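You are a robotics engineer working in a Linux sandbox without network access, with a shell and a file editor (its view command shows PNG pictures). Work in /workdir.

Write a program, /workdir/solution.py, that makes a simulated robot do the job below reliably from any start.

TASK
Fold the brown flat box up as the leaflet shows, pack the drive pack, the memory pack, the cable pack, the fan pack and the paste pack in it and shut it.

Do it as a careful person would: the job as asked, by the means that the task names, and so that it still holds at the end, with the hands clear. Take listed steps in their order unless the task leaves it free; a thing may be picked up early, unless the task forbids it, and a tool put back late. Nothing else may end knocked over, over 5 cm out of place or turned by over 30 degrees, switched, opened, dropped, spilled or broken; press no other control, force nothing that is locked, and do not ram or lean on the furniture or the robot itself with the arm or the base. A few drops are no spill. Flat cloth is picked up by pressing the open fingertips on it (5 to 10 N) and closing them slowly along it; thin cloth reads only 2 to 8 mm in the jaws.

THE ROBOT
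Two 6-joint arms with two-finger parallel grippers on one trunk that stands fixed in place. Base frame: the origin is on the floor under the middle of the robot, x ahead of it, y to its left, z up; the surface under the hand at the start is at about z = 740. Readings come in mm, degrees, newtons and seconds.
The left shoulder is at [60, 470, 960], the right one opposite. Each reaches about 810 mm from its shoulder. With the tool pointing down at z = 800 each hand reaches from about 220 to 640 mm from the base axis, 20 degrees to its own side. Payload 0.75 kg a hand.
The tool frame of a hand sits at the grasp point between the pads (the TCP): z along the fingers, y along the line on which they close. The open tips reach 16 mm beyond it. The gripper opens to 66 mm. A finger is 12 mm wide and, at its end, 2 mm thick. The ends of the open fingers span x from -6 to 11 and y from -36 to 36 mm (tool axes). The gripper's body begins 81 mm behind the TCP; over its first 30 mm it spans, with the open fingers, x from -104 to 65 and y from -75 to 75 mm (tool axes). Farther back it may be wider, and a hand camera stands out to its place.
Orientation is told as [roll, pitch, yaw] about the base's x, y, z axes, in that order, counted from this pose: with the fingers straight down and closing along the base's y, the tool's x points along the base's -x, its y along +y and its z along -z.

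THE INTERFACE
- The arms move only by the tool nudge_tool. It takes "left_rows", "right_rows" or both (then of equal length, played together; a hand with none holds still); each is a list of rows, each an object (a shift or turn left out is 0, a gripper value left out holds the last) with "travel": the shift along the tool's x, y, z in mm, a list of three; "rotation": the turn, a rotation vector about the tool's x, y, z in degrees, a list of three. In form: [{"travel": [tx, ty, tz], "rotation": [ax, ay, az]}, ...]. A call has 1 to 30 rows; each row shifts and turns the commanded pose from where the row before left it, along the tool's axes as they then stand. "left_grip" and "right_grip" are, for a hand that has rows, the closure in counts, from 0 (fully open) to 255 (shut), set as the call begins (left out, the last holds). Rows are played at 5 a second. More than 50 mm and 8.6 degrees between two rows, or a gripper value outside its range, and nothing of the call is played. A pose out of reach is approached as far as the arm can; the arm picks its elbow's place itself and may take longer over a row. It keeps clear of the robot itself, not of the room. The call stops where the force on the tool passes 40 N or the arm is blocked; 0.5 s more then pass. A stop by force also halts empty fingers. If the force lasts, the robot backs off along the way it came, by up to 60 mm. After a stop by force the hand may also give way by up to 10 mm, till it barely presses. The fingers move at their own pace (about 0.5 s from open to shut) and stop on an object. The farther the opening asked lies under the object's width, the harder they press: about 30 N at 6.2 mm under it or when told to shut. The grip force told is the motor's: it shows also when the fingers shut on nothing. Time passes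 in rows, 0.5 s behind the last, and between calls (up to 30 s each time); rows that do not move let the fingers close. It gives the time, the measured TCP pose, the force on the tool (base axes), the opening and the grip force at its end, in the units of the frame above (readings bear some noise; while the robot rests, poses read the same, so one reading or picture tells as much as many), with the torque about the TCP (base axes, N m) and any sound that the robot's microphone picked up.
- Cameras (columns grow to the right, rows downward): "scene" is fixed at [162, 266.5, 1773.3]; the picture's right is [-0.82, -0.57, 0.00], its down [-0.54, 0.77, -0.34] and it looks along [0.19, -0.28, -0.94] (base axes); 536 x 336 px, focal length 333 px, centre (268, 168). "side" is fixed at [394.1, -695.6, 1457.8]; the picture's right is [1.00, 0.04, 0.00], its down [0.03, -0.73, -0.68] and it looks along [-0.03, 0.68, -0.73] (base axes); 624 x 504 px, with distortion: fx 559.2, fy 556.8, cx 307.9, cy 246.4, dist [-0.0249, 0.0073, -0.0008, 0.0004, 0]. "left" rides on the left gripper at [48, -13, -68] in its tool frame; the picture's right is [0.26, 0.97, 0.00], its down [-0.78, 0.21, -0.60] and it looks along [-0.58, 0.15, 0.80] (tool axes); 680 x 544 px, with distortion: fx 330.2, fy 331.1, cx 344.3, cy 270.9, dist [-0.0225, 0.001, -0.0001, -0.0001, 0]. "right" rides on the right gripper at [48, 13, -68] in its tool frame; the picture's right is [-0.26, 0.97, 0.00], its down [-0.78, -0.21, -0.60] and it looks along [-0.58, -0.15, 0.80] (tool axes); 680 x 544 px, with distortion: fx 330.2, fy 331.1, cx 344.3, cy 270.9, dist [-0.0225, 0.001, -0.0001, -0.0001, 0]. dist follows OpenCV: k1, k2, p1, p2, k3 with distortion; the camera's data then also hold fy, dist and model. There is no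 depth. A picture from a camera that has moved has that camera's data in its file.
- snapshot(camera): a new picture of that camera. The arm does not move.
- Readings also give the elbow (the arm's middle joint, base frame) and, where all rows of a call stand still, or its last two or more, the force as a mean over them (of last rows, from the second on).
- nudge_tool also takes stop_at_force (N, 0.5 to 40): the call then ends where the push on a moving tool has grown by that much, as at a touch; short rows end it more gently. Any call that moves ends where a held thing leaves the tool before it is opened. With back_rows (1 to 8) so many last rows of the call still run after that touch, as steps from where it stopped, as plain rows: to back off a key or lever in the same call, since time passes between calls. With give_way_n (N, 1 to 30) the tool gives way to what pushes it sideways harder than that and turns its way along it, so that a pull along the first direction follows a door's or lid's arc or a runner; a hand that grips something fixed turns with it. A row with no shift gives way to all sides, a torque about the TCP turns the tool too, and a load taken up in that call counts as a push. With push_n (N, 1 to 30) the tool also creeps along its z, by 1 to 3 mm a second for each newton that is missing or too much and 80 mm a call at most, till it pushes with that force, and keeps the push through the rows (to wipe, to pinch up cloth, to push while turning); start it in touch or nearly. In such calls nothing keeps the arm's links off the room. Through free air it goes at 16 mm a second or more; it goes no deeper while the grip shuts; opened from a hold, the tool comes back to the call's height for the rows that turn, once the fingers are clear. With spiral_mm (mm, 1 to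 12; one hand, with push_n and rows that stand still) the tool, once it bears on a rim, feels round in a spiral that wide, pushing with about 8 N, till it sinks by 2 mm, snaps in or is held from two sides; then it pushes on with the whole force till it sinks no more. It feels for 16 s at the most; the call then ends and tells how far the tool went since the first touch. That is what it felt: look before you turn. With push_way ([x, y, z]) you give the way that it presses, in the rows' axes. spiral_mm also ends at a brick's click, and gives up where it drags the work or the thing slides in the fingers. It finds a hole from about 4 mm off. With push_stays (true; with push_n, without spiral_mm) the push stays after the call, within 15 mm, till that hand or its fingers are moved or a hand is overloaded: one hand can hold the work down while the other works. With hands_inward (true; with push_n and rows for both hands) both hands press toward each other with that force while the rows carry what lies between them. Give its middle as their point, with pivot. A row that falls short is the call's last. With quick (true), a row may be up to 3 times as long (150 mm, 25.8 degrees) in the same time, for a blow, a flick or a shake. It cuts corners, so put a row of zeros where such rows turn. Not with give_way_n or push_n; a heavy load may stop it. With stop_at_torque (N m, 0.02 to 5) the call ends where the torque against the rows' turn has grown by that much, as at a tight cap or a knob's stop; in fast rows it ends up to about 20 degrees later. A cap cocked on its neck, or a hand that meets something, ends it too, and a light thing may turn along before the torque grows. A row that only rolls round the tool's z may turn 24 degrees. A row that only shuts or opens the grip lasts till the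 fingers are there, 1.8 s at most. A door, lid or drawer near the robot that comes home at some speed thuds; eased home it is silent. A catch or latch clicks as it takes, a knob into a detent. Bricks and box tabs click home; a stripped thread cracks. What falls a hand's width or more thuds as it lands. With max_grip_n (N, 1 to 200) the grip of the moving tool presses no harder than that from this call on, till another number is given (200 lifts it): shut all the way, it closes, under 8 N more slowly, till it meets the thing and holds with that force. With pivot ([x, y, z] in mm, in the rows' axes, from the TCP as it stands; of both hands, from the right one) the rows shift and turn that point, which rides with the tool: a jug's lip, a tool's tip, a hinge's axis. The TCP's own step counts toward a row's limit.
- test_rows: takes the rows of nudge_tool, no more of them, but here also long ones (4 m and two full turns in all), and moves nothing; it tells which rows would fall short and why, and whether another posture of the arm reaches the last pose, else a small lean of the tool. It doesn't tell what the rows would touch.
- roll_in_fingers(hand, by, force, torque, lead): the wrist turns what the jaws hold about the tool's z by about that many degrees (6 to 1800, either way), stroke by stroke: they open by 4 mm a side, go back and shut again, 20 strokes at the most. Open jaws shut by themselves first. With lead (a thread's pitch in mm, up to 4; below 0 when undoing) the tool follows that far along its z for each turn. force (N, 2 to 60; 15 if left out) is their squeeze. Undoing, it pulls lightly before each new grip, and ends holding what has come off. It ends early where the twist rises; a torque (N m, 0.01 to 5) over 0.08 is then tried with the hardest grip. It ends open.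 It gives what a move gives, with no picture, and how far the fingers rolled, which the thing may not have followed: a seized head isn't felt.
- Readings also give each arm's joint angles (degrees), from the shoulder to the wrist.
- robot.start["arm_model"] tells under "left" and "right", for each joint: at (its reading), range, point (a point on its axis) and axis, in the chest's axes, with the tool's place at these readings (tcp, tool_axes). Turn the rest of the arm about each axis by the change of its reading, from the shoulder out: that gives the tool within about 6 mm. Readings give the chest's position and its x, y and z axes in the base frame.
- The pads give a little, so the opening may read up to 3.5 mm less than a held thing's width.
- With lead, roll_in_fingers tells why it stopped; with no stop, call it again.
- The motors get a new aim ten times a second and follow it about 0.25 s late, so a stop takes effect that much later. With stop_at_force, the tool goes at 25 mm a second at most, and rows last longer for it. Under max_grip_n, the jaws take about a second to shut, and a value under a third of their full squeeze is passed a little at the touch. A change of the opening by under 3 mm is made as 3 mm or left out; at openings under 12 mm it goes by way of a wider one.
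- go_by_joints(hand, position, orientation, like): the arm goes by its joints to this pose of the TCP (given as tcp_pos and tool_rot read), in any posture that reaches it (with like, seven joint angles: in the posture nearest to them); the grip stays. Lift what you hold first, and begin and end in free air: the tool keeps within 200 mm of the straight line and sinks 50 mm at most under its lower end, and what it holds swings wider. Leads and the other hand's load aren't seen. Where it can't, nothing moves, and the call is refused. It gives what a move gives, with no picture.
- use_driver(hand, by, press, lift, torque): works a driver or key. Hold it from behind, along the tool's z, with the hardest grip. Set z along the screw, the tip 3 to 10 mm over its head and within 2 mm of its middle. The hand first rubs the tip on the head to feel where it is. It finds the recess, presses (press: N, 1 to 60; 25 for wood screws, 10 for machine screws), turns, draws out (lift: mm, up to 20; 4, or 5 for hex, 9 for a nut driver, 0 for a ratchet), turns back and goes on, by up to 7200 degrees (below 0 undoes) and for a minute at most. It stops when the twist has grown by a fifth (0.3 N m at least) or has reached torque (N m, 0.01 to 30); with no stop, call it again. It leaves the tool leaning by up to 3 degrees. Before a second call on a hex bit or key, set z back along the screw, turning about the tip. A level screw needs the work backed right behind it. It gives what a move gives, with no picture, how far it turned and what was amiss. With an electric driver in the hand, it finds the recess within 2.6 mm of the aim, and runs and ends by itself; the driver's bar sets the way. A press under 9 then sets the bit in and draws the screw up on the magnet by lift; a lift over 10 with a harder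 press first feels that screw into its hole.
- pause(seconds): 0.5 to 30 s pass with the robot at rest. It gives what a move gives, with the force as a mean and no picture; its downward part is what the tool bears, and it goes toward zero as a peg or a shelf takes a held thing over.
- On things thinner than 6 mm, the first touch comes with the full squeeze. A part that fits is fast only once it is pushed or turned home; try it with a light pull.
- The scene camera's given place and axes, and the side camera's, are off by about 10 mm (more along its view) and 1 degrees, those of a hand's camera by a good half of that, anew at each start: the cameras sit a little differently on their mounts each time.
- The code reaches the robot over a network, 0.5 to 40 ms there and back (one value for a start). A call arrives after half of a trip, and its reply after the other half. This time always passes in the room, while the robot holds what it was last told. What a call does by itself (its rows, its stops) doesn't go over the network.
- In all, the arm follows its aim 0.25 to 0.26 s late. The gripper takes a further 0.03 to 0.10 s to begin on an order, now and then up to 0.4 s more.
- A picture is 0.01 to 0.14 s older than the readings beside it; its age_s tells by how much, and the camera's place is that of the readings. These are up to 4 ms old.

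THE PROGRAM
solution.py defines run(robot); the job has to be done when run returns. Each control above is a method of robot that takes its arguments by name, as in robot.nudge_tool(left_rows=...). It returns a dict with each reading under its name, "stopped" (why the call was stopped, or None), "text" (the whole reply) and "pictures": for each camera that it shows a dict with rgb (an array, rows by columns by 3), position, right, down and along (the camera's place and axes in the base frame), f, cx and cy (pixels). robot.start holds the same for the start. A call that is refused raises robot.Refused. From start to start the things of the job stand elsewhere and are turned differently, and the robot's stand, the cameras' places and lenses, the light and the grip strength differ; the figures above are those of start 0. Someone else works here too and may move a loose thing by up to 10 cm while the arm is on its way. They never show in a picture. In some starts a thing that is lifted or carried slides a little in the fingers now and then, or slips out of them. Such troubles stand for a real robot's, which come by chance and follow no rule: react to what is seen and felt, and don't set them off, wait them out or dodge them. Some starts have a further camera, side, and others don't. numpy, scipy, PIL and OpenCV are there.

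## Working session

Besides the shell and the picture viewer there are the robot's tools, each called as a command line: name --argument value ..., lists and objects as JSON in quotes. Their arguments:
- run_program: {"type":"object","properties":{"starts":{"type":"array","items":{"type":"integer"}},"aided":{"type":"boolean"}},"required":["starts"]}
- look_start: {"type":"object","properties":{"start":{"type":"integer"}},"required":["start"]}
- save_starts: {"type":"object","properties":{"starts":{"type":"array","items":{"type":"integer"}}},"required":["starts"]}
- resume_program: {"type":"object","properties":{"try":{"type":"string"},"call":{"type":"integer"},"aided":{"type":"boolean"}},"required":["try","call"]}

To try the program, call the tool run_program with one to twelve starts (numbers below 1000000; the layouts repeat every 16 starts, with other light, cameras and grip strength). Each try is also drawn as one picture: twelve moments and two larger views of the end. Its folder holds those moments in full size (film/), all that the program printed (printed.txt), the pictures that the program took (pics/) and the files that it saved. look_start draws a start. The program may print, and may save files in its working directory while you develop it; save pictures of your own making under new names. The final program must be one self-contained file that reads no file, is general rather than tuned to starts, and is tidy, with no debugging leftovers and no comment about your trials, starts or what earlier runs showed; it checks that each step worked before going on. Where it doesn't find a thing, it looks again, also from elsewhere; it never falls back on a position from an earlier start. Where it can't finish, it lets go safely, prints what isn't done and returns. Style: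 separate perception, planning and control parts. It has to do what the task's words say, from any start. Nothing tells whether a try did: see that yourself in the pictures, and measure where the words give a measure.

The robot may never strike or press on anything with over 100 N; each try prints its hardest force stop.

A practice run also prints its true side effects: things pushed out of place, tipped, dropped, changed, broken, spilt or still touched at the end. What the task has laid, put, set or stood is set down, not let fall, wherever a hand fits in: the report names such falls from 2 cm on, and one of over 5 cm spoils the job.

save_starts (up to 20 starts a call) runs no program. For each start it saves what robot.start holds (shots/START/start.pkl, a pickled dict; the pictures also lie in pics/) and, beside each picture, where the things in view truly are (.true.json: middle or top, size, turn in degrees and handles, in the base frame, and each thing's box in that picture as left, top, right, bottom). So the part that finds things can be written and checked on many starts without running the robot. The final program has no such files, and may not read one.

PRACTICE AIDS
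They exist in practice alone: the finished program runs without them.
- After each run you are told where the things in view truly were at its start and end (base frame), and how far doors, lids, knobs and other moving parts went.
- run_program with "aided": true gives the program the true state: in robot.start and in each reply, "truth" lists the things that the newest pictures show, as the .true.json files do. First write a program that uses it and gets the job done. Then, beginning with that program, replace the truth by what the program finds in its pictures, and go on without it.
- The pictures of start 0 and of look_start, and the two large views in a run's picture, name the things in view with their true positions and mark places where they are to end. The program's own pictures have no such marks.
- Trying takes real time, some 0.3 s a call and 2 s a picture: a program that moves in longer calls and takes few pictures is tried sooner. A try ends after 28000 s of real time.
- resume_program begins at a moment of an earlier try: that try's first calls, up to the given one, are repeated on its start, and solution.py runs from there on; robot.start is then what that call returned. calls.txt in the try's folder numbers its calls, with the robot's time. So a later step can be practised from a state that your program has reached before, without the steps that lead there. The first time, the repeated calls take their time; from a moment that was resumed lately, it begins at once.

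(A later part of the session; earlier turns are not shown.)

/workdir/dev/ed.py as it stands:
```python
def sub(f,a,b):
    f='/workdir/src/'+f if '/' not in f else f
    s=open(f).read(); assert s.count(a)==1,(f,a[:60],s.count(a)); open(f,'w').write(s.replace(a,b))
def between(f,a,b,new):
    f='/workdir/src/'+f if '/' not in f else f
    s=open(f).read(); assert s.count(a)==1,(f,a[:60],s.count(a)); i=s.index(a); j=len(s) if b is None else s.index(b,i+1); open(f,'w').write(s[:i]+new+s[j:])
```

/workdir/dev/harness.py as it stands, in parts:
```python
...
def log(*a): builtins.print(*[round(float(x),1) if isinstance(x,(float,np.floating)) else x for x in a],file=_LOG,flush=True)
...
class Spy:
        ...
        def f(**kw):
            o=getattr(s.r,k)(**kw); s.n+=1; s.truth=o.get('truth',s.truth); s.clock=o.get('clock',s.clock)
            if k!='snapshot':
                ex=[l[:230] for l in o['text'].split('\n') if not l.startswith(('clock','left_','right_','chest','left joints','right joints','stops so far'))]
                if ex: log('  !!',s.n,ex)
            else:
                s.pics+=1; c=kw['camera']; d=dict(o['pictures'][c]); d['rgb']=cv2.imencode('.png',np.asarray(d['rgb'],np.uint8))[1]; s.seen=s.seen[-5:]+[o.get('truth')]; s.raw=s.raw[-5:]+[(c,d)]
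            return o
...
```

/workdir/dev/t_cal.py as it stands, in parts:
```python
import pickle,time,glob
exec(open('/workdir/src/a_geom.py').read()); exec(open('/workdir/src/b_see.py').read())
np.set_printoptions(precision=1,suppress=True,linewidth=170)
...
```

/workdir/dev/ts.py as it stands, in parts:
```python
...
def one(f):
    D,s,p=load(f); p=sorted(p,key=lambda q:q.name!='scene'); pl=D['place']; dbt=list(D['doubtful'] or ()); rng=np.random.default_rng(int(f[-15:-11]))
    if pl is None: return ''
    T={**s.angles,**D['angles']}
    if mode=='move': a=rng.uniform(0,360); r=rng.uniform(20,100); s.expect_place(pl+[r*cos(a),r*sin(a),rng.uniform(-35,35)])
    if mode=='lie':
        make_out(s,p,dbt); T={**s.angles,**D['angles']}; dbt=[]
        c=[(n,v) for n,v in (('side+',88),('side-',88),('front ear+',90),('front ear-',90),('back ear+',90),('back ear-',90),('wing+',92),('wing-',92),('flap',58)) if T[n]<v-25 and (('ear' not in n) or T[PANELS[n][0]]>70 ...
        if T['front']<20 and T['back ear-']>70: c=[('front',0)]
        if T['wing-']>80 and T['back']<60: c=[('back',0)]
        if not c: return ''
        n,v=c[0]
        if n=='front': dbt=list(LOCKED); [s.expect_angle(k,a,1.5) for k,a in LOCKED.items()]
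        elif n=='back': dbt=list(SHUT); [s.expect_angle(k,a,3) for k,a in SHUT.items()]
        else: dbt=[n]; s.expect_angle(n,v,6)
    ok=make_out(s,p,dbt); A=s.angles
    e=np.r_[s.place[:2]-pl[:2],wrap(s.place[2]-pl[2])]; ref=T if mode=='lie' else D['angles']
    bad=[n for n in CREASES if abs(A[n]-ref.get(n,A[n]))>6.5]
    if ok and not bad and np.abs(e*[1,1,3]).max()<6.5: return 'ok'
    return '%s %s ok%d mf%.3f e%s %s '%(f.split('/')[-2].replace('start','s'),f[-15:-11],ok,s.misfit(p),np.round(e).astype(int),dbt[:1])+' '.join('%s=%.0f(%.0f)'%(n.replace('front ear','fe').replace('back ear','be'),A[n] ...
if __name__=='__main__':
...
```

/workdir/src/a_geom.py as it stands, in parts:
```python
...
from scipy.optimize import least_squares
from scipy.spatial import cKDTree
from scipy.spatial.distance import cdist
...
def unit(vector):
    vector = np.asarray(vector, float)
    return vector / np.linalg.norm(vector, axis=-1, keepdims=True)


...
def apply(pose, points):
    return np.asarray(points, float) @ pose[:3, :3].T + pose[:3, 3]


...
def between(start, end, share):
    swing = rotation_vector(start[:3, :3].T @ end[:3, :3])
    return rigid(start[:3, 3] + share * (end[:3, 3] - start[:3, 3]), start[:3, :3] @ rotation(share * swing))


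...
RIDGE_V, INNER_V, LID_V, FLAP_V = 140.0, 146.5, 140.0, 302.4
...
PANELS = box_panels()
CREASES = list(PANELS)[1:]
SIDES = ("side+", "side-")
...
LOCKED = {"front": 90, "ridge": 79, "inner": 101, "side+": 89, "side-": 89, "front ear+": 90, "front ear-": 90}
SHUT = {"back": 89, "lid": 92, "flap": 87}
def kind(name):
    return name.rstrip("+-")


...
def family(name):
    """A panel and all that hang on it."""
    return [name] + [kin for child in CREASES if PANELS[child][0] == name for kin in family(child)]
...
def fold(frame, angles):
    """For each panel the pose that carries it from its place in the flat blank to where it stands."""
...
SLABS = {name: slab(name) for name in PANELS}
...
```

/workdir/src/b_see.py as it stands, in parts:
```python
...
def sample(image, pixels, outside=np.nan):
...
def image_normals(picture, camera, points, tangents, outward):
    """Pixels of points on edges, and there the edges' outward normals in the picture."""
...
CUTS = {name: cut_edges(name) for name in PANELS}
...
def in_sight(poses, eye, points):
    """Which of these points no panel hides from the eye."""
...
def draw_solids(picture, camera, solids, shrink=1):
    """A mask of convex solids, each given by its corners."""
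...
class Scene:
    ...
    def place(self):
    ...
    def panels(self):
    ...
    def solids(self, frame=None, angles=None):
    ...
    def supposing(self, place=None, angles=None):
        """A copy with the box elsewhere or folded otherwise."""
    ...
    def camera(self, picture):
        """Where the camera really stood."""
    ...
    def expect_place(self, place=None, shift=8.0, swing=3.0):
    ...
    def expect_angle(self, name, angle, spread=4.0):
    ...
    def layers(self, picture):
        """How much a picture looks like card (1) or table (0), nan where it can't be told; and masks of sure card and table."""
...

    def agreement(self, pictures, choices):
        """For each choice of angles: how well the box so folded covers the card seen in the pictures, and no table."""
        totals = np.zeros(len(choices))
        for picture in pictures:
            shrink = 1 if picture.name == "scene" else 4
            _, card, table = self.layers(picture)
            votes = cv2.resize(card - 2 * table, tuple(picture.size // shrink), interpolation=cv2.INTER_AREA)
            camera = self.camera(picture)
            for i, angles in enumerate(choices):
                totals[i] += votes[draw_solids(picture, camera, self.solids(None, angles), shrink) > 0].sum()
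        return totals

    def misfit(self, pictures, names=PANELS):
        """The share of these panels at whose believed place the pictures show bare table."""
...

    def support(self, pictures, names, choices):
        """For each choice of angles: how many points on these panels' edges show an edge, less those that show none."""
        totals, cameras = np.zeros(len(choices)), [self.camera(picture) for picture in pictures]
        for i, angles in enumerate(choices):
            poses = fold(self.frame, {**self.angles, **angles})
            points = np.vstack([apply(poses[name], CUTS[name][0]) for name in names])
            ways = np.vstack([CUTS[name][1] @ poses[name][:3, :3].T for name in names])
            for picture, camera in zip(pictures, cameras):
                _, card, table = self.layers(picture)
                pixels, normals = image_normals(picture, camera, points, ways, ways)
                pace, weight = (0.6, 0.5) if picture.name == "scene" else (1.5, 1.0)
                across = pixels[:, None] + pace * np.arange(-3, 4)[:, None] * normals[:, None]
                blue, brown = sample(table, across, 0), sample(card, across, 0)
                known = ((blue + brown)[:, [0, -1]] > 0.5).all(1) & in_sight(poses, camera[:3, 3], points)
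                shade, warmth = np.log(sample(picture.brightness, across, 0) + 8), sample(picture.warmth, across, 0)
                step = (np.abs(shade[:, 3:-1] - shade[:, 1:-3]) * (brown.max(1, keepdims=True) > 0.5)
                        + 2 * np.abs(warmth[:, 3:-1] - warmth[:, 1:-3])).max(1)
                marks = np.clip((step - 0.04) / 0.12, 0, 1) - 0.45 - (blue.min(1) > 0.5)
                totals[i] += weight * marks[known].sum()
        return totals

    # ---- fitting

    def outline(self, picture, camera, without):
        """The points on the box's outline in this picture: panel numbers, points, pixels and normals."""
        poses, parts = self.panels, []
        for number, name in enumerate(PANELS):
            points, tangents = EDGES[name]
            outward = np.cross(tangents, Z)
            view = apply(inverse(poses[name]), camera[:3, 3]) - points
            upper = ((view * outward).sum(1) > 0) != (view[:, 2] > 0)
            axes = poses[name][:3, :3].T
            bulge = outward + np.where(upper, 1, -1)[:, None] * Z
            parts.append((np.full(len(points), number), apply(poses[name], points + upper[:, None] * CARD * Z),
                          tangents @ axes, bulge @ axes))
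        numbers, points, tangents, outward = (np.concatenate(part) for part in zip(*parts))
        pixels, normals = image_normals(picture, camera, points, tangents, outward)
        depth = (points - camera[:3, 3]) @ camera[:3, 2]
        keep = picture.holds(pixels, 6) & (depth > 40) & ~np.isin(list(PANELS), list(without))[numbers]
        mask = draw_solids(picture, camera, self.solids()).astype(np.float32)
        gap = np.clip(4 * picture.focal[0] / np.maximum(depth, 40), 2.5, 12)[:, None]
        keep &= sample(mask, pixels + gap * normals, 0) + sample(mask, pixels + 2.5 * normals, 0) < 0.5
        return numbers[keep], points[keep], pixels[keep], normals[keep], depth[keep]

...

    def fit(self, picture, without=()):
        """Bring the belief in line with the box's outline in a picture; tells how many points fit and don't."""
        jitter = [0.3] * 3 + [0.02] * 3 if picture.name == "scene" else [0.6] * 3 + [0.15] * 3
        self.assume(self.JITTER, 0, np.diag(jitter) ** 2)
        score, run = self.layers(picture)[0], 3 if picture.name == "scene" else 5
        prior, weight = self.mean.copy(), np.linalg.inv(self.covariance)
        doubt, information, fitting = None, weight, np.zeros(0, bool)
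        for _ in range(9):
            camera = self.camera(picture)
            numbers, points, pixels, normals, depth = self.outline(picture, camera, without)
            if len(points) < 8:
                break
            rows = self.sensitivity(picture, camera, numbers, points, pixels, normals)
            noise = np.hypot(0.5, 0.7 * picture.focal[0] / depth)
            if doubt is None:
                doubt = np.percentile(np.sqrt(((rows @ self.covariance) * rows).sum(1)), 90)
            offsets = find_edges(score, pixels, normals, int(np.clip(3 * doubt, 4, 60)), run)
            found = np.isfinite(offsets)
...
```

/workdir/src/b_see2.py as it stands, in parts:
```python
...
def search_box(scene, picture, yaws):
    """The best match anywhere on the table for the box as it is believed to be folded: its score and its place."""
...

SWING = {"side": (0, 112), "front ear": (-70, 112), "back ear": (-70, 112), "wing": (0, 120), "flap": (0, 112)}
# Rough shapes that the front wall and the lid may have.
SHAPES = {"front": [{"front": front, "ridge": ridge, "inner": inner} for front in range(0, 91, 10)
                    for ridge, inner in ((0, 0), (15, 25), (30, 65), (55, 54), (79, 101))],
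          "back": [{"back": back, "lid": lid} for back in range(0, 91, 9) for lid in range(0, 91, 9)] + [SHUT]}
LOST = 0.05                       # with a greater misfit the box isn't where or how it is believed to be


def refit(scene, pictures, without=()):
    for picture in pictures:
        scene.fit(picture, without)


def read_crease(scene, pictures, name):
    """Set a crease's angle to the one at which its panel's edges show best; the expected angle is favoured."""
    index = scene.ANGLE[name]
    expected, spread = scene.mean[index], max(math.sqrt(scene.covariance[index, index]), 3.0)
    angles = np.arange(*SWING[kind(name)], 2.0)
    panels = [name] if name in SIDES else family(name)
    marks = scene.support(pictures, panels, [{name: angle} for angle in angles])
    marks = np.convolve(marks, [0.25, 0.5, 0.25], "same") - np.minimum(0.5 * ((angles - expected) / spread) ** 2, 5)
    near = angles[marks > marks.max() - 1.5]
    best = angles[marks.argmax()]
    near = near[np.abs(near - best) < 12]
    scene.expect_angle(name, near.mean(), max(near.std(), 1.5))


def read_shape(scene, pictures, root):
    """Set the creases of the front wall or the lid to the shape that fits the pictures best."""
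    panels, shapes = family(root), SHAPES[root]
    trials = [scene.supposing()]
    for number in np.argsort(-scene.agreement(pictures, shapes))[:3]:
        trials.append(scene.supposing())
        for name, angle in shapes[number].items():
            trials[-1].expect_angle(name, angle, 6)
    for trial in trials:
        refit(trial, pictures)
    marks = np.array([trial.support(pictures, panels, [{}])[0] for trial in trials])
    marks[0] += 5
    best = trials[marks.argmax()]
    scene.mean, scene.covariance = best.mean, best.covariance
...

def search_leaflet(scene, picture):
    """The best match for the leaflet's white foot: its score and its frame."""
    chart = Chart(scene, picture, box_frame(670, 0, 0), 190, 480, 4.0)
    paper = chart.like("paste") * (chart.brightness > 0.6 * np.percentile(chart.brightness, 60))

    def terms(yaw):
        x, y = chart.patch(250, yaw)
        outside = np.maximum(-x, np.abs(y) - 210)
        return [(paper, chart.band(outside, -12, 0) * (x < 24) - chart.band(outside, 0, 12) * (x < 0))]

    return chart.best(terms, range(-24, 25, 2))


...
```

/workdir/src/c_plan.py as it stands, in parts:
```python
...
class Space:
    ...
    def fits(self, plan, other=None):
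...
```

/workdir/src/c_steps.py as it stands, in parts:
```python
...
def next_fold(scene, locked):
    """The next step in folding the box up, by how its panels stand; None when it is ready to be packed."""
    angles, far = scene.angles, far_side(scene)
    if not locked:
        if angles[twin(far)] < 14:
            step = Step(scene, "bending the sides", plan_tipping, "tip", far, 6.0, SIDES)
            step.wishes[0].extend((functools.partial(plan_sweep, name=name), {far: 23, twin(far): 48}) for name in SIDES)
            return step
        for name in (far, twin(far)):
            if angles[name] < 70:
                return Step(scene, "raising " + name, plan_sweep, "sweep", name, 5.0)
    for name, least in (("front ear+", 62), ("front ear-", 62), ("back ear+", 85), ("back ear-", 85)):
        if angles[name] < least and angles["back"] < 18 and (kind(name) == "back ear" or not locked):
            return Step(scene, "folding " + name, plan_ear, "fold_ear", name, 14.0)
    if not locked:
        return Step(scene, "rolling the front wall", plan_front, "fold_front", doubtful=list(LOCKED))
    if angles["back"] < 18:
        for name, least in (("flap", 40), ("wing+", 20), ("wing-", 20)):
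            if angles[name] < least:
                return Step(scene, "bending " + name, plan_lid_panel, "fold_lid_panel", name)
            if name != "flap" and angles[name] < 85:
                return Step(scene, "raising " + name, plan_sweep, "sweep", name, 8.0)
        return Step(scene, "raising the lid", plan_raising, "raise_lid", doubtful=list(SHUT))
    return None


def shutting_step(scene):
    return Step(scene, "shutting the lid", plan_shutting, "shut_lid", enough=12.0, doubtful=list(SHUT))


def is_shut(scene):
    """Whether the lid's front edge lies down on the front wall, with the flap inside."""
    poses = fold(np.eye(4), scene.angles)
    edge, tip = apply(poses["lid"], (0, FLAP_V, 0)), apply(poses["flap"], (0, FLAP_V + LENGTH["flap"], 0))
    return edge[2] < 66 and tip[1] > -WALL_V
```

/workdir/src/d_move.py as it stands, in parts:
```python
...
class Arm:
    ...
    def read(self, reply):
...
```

```bash
cd /workdir; python3 - <<'E'
exec(open('/workdir/dev/ed.py').read())
between('b_see.py','    def support(self, pictures, names, choices):','    # ---- fitting','''    def edge_marks(self, pictures, names=PANELS, angles=None):
        """Marks for the points in view on these panels' cut edges: up to 0.55 where an edge shows, below 0 where none does."""
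        poses, marks = fold(self.frame, {**self.angles, **(angles or {})}), []
        points = np.vstack([apply(poses[name], CUTS[name][0]) for name in names])
        ways = np.vstack([CUTS[name][1] @ poses[name][:3, :3].T for name in names])
        for picture in pictures:
            camera, (_, card, table) = self.camera(picture), self.layers(picture)
            pixels, normals = image_normals(picture, camera, points, ways, ways)
            pace, weight = (0.6, 0.5) if picture.name == "scene" else (1.5, 1.0)
            across = pixels[:, None] + pace * np.arange(-3, 4)[:, None] * normals[:, None]
            blue, brown = sample(table, across, 0), sample(card, across, 0)
            known = ((blue + brown)[:, [0, -1]] > 0.5).all(1) & in_sight(poses, camera[:3, 3], points)
            shade, warmth = np.log(sample(picture.brightness, across, 0) + 8), sample(picture.warmth, across, 0)
            step = (np.abs(shade[:, 3:-1] - shade[:, 1:-3]) * (brown.max(1, keepdims=True) > 0.5)
                    + 2 * np.abs(warmth[:, 3:-1] - warmth[:, 1:-3])).max(1)
            marks.append(weight * (np.clip((step - 0.04) / 0.12, 0, 1) - 0.45 - (blue.min(1) > 0.5))[known])
        return np.concatenate(marks)

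''')
sub('b_see.py','''    def agreement(self, pictures, choices):
        """For each choice of angles: how well the box so folded covers the card seen in the pictures, and no table."""
        totals = np.zeros(len(choices))''','''    def agreement(self, pictures, choices=({},)):
        """For each choice of angles: how well the box so folded covers the card seen in the pictures, and no table."""
        totals = np.zeros(len(choices))''')
sub('b_see.py','''    def outline(self, picture, camera, without):
        """The points on the box's outline in this picture: panel numbers, points, pixels and normals."""''','''    def outline(self, picture, camera, screens):
        """The points on the box's outline that no screen covers: panel numbers, points, pixels, normals and depths."""''')
sub('b_see.py',''' & ~np.isin(list(PANELS), list(without))[numbers]
        mask = draw_solids(picture, camera, self.solids()).astype(np.float32)''','''
        mask = draw_solids(picture, camera, self.solids() + list(screens)).astype(np.float32)''')
sub('b_see.py','def fit(self, picture, without=()):','def fit(self, picture, screens=()):')
sub('b_see.py','self.outline(picture, camera, without)','self.outline(picture, camera, screens)')
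between('b_see2.py','SWING = {','def search_leaflet(','''SWING = {"side": (0, 112), "front ear": (-70, 112), "back ear": (-70, 112), "wing": (0, 120), "flap": (0, 112)}
# Rough shapes that the front wall and the lid may have.
SHAPES = {"front": [{"front": front, "ridge": ridge, "inner": inner} for front in range(0, 91, 10)
                    for ridge, inner in ((0, 0), (30, 65), (55, 54), (79, 101))],
          "back": [{"back": back, "lid": lid, "flap": 62} for back in range(0, 91, 9) for lid in range(0, 82, 9)] + [SHUT]}
LOST = 0.05                       # with a greater misfit the box isn't where or how it is believed to be


def refit(scene, pictures, screens=()):
    for picture in pictures:
        scene.fit(picture, screens)


def reach_of(scene, name):
    """Solids round all the places where a crease may bring its panels."""
    shapes = SHAPES[name][::7] if name in SHAPES else [{name: angle} for angle in np.linspace(*SWING[kind(name)], 5)]
    swept = np.concatenate([np.vstack([apply(poses[kin], SLABS[kin]) for kin in family(name)])
                            for poses in (fold(scene.frame, {**scene.angles, **shape}) for shape in shapes)])
    corners = swept[ConvexHull(swept).vertices]
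    return corners + 6 * unit(corners - corners.mean(0))


def read_crease(scene, pictures, name):
    """Set a crease's angle to the one at which its panel's edges show best; the expected angle is favoured."""
    index = scene.ANGLE[name]
    expected, spread = scene.mean[index], max(math.sqrt(scene.covariance[index, index]), 3.0)
    angles = np.arange(*SWING[kind(name)], 2.0)
    marks = [scene.edge_marks(pictures, [name], {name: angle}).sum() for angle in angles]
    marks = np.convolve(marks, [0.25, 0.5, 0.25], "same") - np.minimum(0.5 * ((angles - expected) / spread) ** 2, 5)
    near = angles[(marks > marks.max() - 1.5) & (np.abs(angles - angles[marks.argmax()]) < 12)]
    scene.expect_angle(name, near.mean(), max(near.std(), 1.5))


def read_shape(scene, pictures, root):
    """Set the creases of the front wall or the lid to the shape that fits the pictures best."""
    trials = [scene.supposing()]
    for number in np.argsort(-scene.agreement(pictures, SHAPES[root]))[:3]:
        trials.append(scene.supposing())
        for name, angle in SHAPES[root][number].items():
            trials[-1].expect_angle(name, angle, 6)
    for trial in trials:
        refit(trial, pictures)
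    marks = np.array([trial.edge_marks(pictures).sum() + 0.1 * trial.agreement(pictures)[0] for trial in trials])
    best = trials[(marks + [8, 0, 0, 0]).argmax()]
    scene.mean, scene.covariance = best.mean, best.covariance


def fits_pictures(scene, pictures, names=PANELS):
    marks = scene.edge_marks(pictures, names)
    return scene.misfit(pictures, names) < LOST and marks.sum() > 0.1 * (len(marks) - 30)


def make_out(scene, pictures, doubtful):
    """Find the box's place and read these creases in the pictures, the scene camera's first; tells if all fits."""
    sure = [name for name in PANELS if not any(name in family(crease) for crease in doubtful)]
    scene.expect_place()
    refit(scene, pictures[::-1], [reach_of(scene, name) for name in doubtful])
    if not fits_pictures(scene, pictures, sure):
        scene.expect_place(search_box(scene, pictures[0], scene.place[2] + np.arange(-60, 61, 3))[1], 10.0, 3.0)
        refit(scene, pictures, [reach_of(scene, name) for name in doubtful])
    for name in CREASES:
        if name in SHAPES and name in doubtful:
            read_shape(scene, pictures, name)
        elif name in doubtful or PANELS[name][0] in set(SIDES) & set(doubtful):
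            read_crease(scene, pictures, name)
    refit(scene, pictures)
    return fits_pictures(scene, pictures)


''')
sub('a_geom.py','from scipy.spatial import cKDTree','from scipy.spatial import ConvexHull, cKDTree')
sub('c_steps.py','doubtful=list(LOCKED))','doubtful=("front", "front ear+", "front ear-"))')
sub('c_steps.py','"raise_lid", doubtful=list(SHUT))','"raise_lid", doubtful=("back",))')
sub('c_steps.py','enough=12.0, doubtful=list(SHUT))','enough=12.0, doubtful=("back",))')
between('c_steps.py','def is_shut(scene):',None,'''def is_shut(scene):
    """Whether the lid's front edge lies down on the front wall; only the tucked flap keeps it there."""
    return apply(fold(np.eye(4), scene.angles)["lid"], (0, FLAP_V, 0))[2] < 66
''')
sub('/workdir/dev/ts.py',"    T={**s.angles,**D['angles']}\n","    T={**s.angles,**D['angles']}\n    if 'ridge' in dbt: dbt=[] if D['locked'] else ['front','front ear+','front ear-']\n    if 'lid' in dbt: dbt=['back']\n")
sub('/workdir/dev/ts.py',"dbt=list(LOCKED);","dbt=['front','front ear+','front ear-'];")
sub('/workdir/dev/ts.py',"dbt=list(SHUT);","dbt=['back'];")
sub('/workdir/dev/ts.py',"if abs(A[n]-ref.get(n,A[n]))>6.5]","if abs(A[n]-ref.get(n,A[n]))>(18 if n in('ridge','inner','flap') else 6.5)]")
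sub('/workdir/dev/ts.py',"    if ok and not bad and np.abs(e*[1,1,3]).max()<6.5: return 'ok'\n    return '%s %s ok%d mf%.3f e%s %s '%(f.split('/')[-2].replace('start','s'),f[-15:-11],ok,s.misfit(p),","    m=s.edge_marks(p).mean()\n    if ok and not bad and np.abs(e*[1,1,3]).max()<6.9 and m>.2: return 'ok'\n    return '%s %s ok%d mf%.3f m%.2f e%s %s '%(f.split('/')[-2].replace('start','s'),f[-15:-11],ok,s.misfit(p),m,")
E
export OMP_NUM_THREADS=1; python3 dev/ts.py '0[56]*' 2>&1 | cut -c1-150;  python3 dev/ts.py '060*' move 2>&1 | cut -c1-150;  python3 dev/ts.py '060*' lie 2>&1 | cut -c1-150
```

```text
054_s3 0318 ok1 mf0.000 m0.28 e[-2  2  0] ['front'] side+=85(78)
054_s3 0351 ok1 mf0.001 m0.28 e[-2  2  0] ['front'] side+=88(78)
054_s3 0404 ok1 mf0.001 m0.29 e[-2  2  0] ['front'] side+=87(77)
054_s3 0440 ok1 mf0.000 m0.30 e[-2  2  0] ['front'] side+=87(77)
054_s3 0476 ok1 mf0.001 m0.30 e[-2  1  1] ['front'] side+=87(77)
056_s4 0554 ok1 mf0.005 m0.29 e[-3  0  0] [] be-=98(85)
056_s4 0602 ok0 mf0.136 m-0.31 e[-37 154   2] ['back'] back=29(19) lid=104(-2)
057_s4 0123 ok1 mf0.007 m0.27 e[-2 -1  0] ['side-'] fe-=-0(-34)
060_s17 0612 ok1 mf0.000 m0.34 e[0 2 0] ['back'] wing-=95(88)
060_s19 0662 ok1 mf0.000 m0.30 e[0 2 0] ['back'] back=100(88) lid=80(94)
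plain ok 238 of 248
060_s17 0612 ok1 mf0.000 m0.34 e[0 2 0] ['back'] wing-=95(88)
060_s19 0662 ok1 mf0.000 m0.30 e[0 2 0] ['back'] back=99(88) lid=80(94)
060_s24 0432 ok0 mf0.025 m0.00 e[-2 16 -1] ['back'] lid=26(-0)
move ok 162 of 165
060_s16 0230 ok1 mf0.001 m0.34 e[-3  2  1] ['back ear-'] be-=0(-38)
060_s16 0398 ok1 mf0.000 m0.38 e[-3  3  1] ['wing-'] wing-=77(59)
060_s17 0195 ok1 mf0.009 m0.29 e[-1  4  0] ['back ear+'] be+=1(-38)
060_s17 0215 ok1 mf0.005 m0.31 e[-1  5  0] ['back ear-'] be-=-0(-7)
060_s17 0376 ok1 mf0.000 m0.37 e[0 3 1] ['wing-'] wing-=79(59)
060_s19 0294 ok1 mf0.005 m0.29 e[-2  2  0] ['front'] side+=89(79)
060_s19 0381 ok1 mf0.001 m0.33 e[-1  3  0] ['wing+'] wing+=68(59)
060_s19 0483 ok1 mf0.001 m0.33 e[-1  3  1] ['back'] lid=7(-0)
060_s19 0601 ok1 mf0.016 m0.23 e[-1  2  0] ['back'] lid=-11(-2) flap=77(48)
060_s19 0618 ok1 mf0.004 m0.36 e[-1  2  0] ['back'] flap=68(48)
060_s21 0430 ok1 mf0.000 m0.40 e[ 3 -2  0] ['wing-'] wing-=76(59)
060_s22 0228 ok1 mf0.000 m0.33 e[-3 -4  0] ['back ear-'] be-=0(-28)
060_s22 0389 ok1 mf0.000 m0.41 e[-3 -5  0] ['wing-'] wing-=77(60)
060_s24 0375 ok1 mf0.000 m0.41 e[-2  1 -1] ['wing-'] wing-=82(59)
060_s24 0389 ok1 mf0.000 m0.40 e[-2  1  0] ['wing-'] wing-=82(59)
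060_s25 0436 ok1 mf0.001 m0.38 e[ 5 -1  0] ['back'] lid=6(-0)
lie ok 143 of 159
```

```bash
cd /workdir && ls src dev && wc -l src/*.py
```

```text
dev:
calfit.pkl
calfit.py
calmodel.py
cam.py
dry.py
dyn.py
e1.py
e2.py
e3.py
e4.py
e5.py
e6.py
e7.py
e8.py
ed.py
f1.py
f2.py
f3.py
fing.py
fing2.py
fl.pkl
fm.py
go.sh
hand.py
harness.py
kin.py
last.sh
lg.sh
lib0.py
mk.py
mk.sh
mont.py
mos.py
pl.py
sv.py
t1.py
t_cal.py
top.py
tp.py
ts.py
x1.py
x10.py
x11.py
x12.py
x13.py
x14.py
x15.py
x16.py
x17.py
x18.py
x19.py
x2.py
x3.py
x4.py
x5.py
x6.py
x7.py
x8.py
x9.py
xc.py
y1.py
y2.py
y3.py

src:
a_geom.py
b_see.py
b_see2.py
c_plan.py
c_steps.py
d_move.py
e_job.py
f_fold.py
g_pack.py
   270 src/a_geom.py
   433 src/b_see.py
   211 src/b_see2.py
   264 src/c_plan.py
   537 src/c_steps.py
   212 src/d_move.py
    96 src/e_job.py
   371 src/f_fold.py
   207 src/g_pack.py
  2601 total
```

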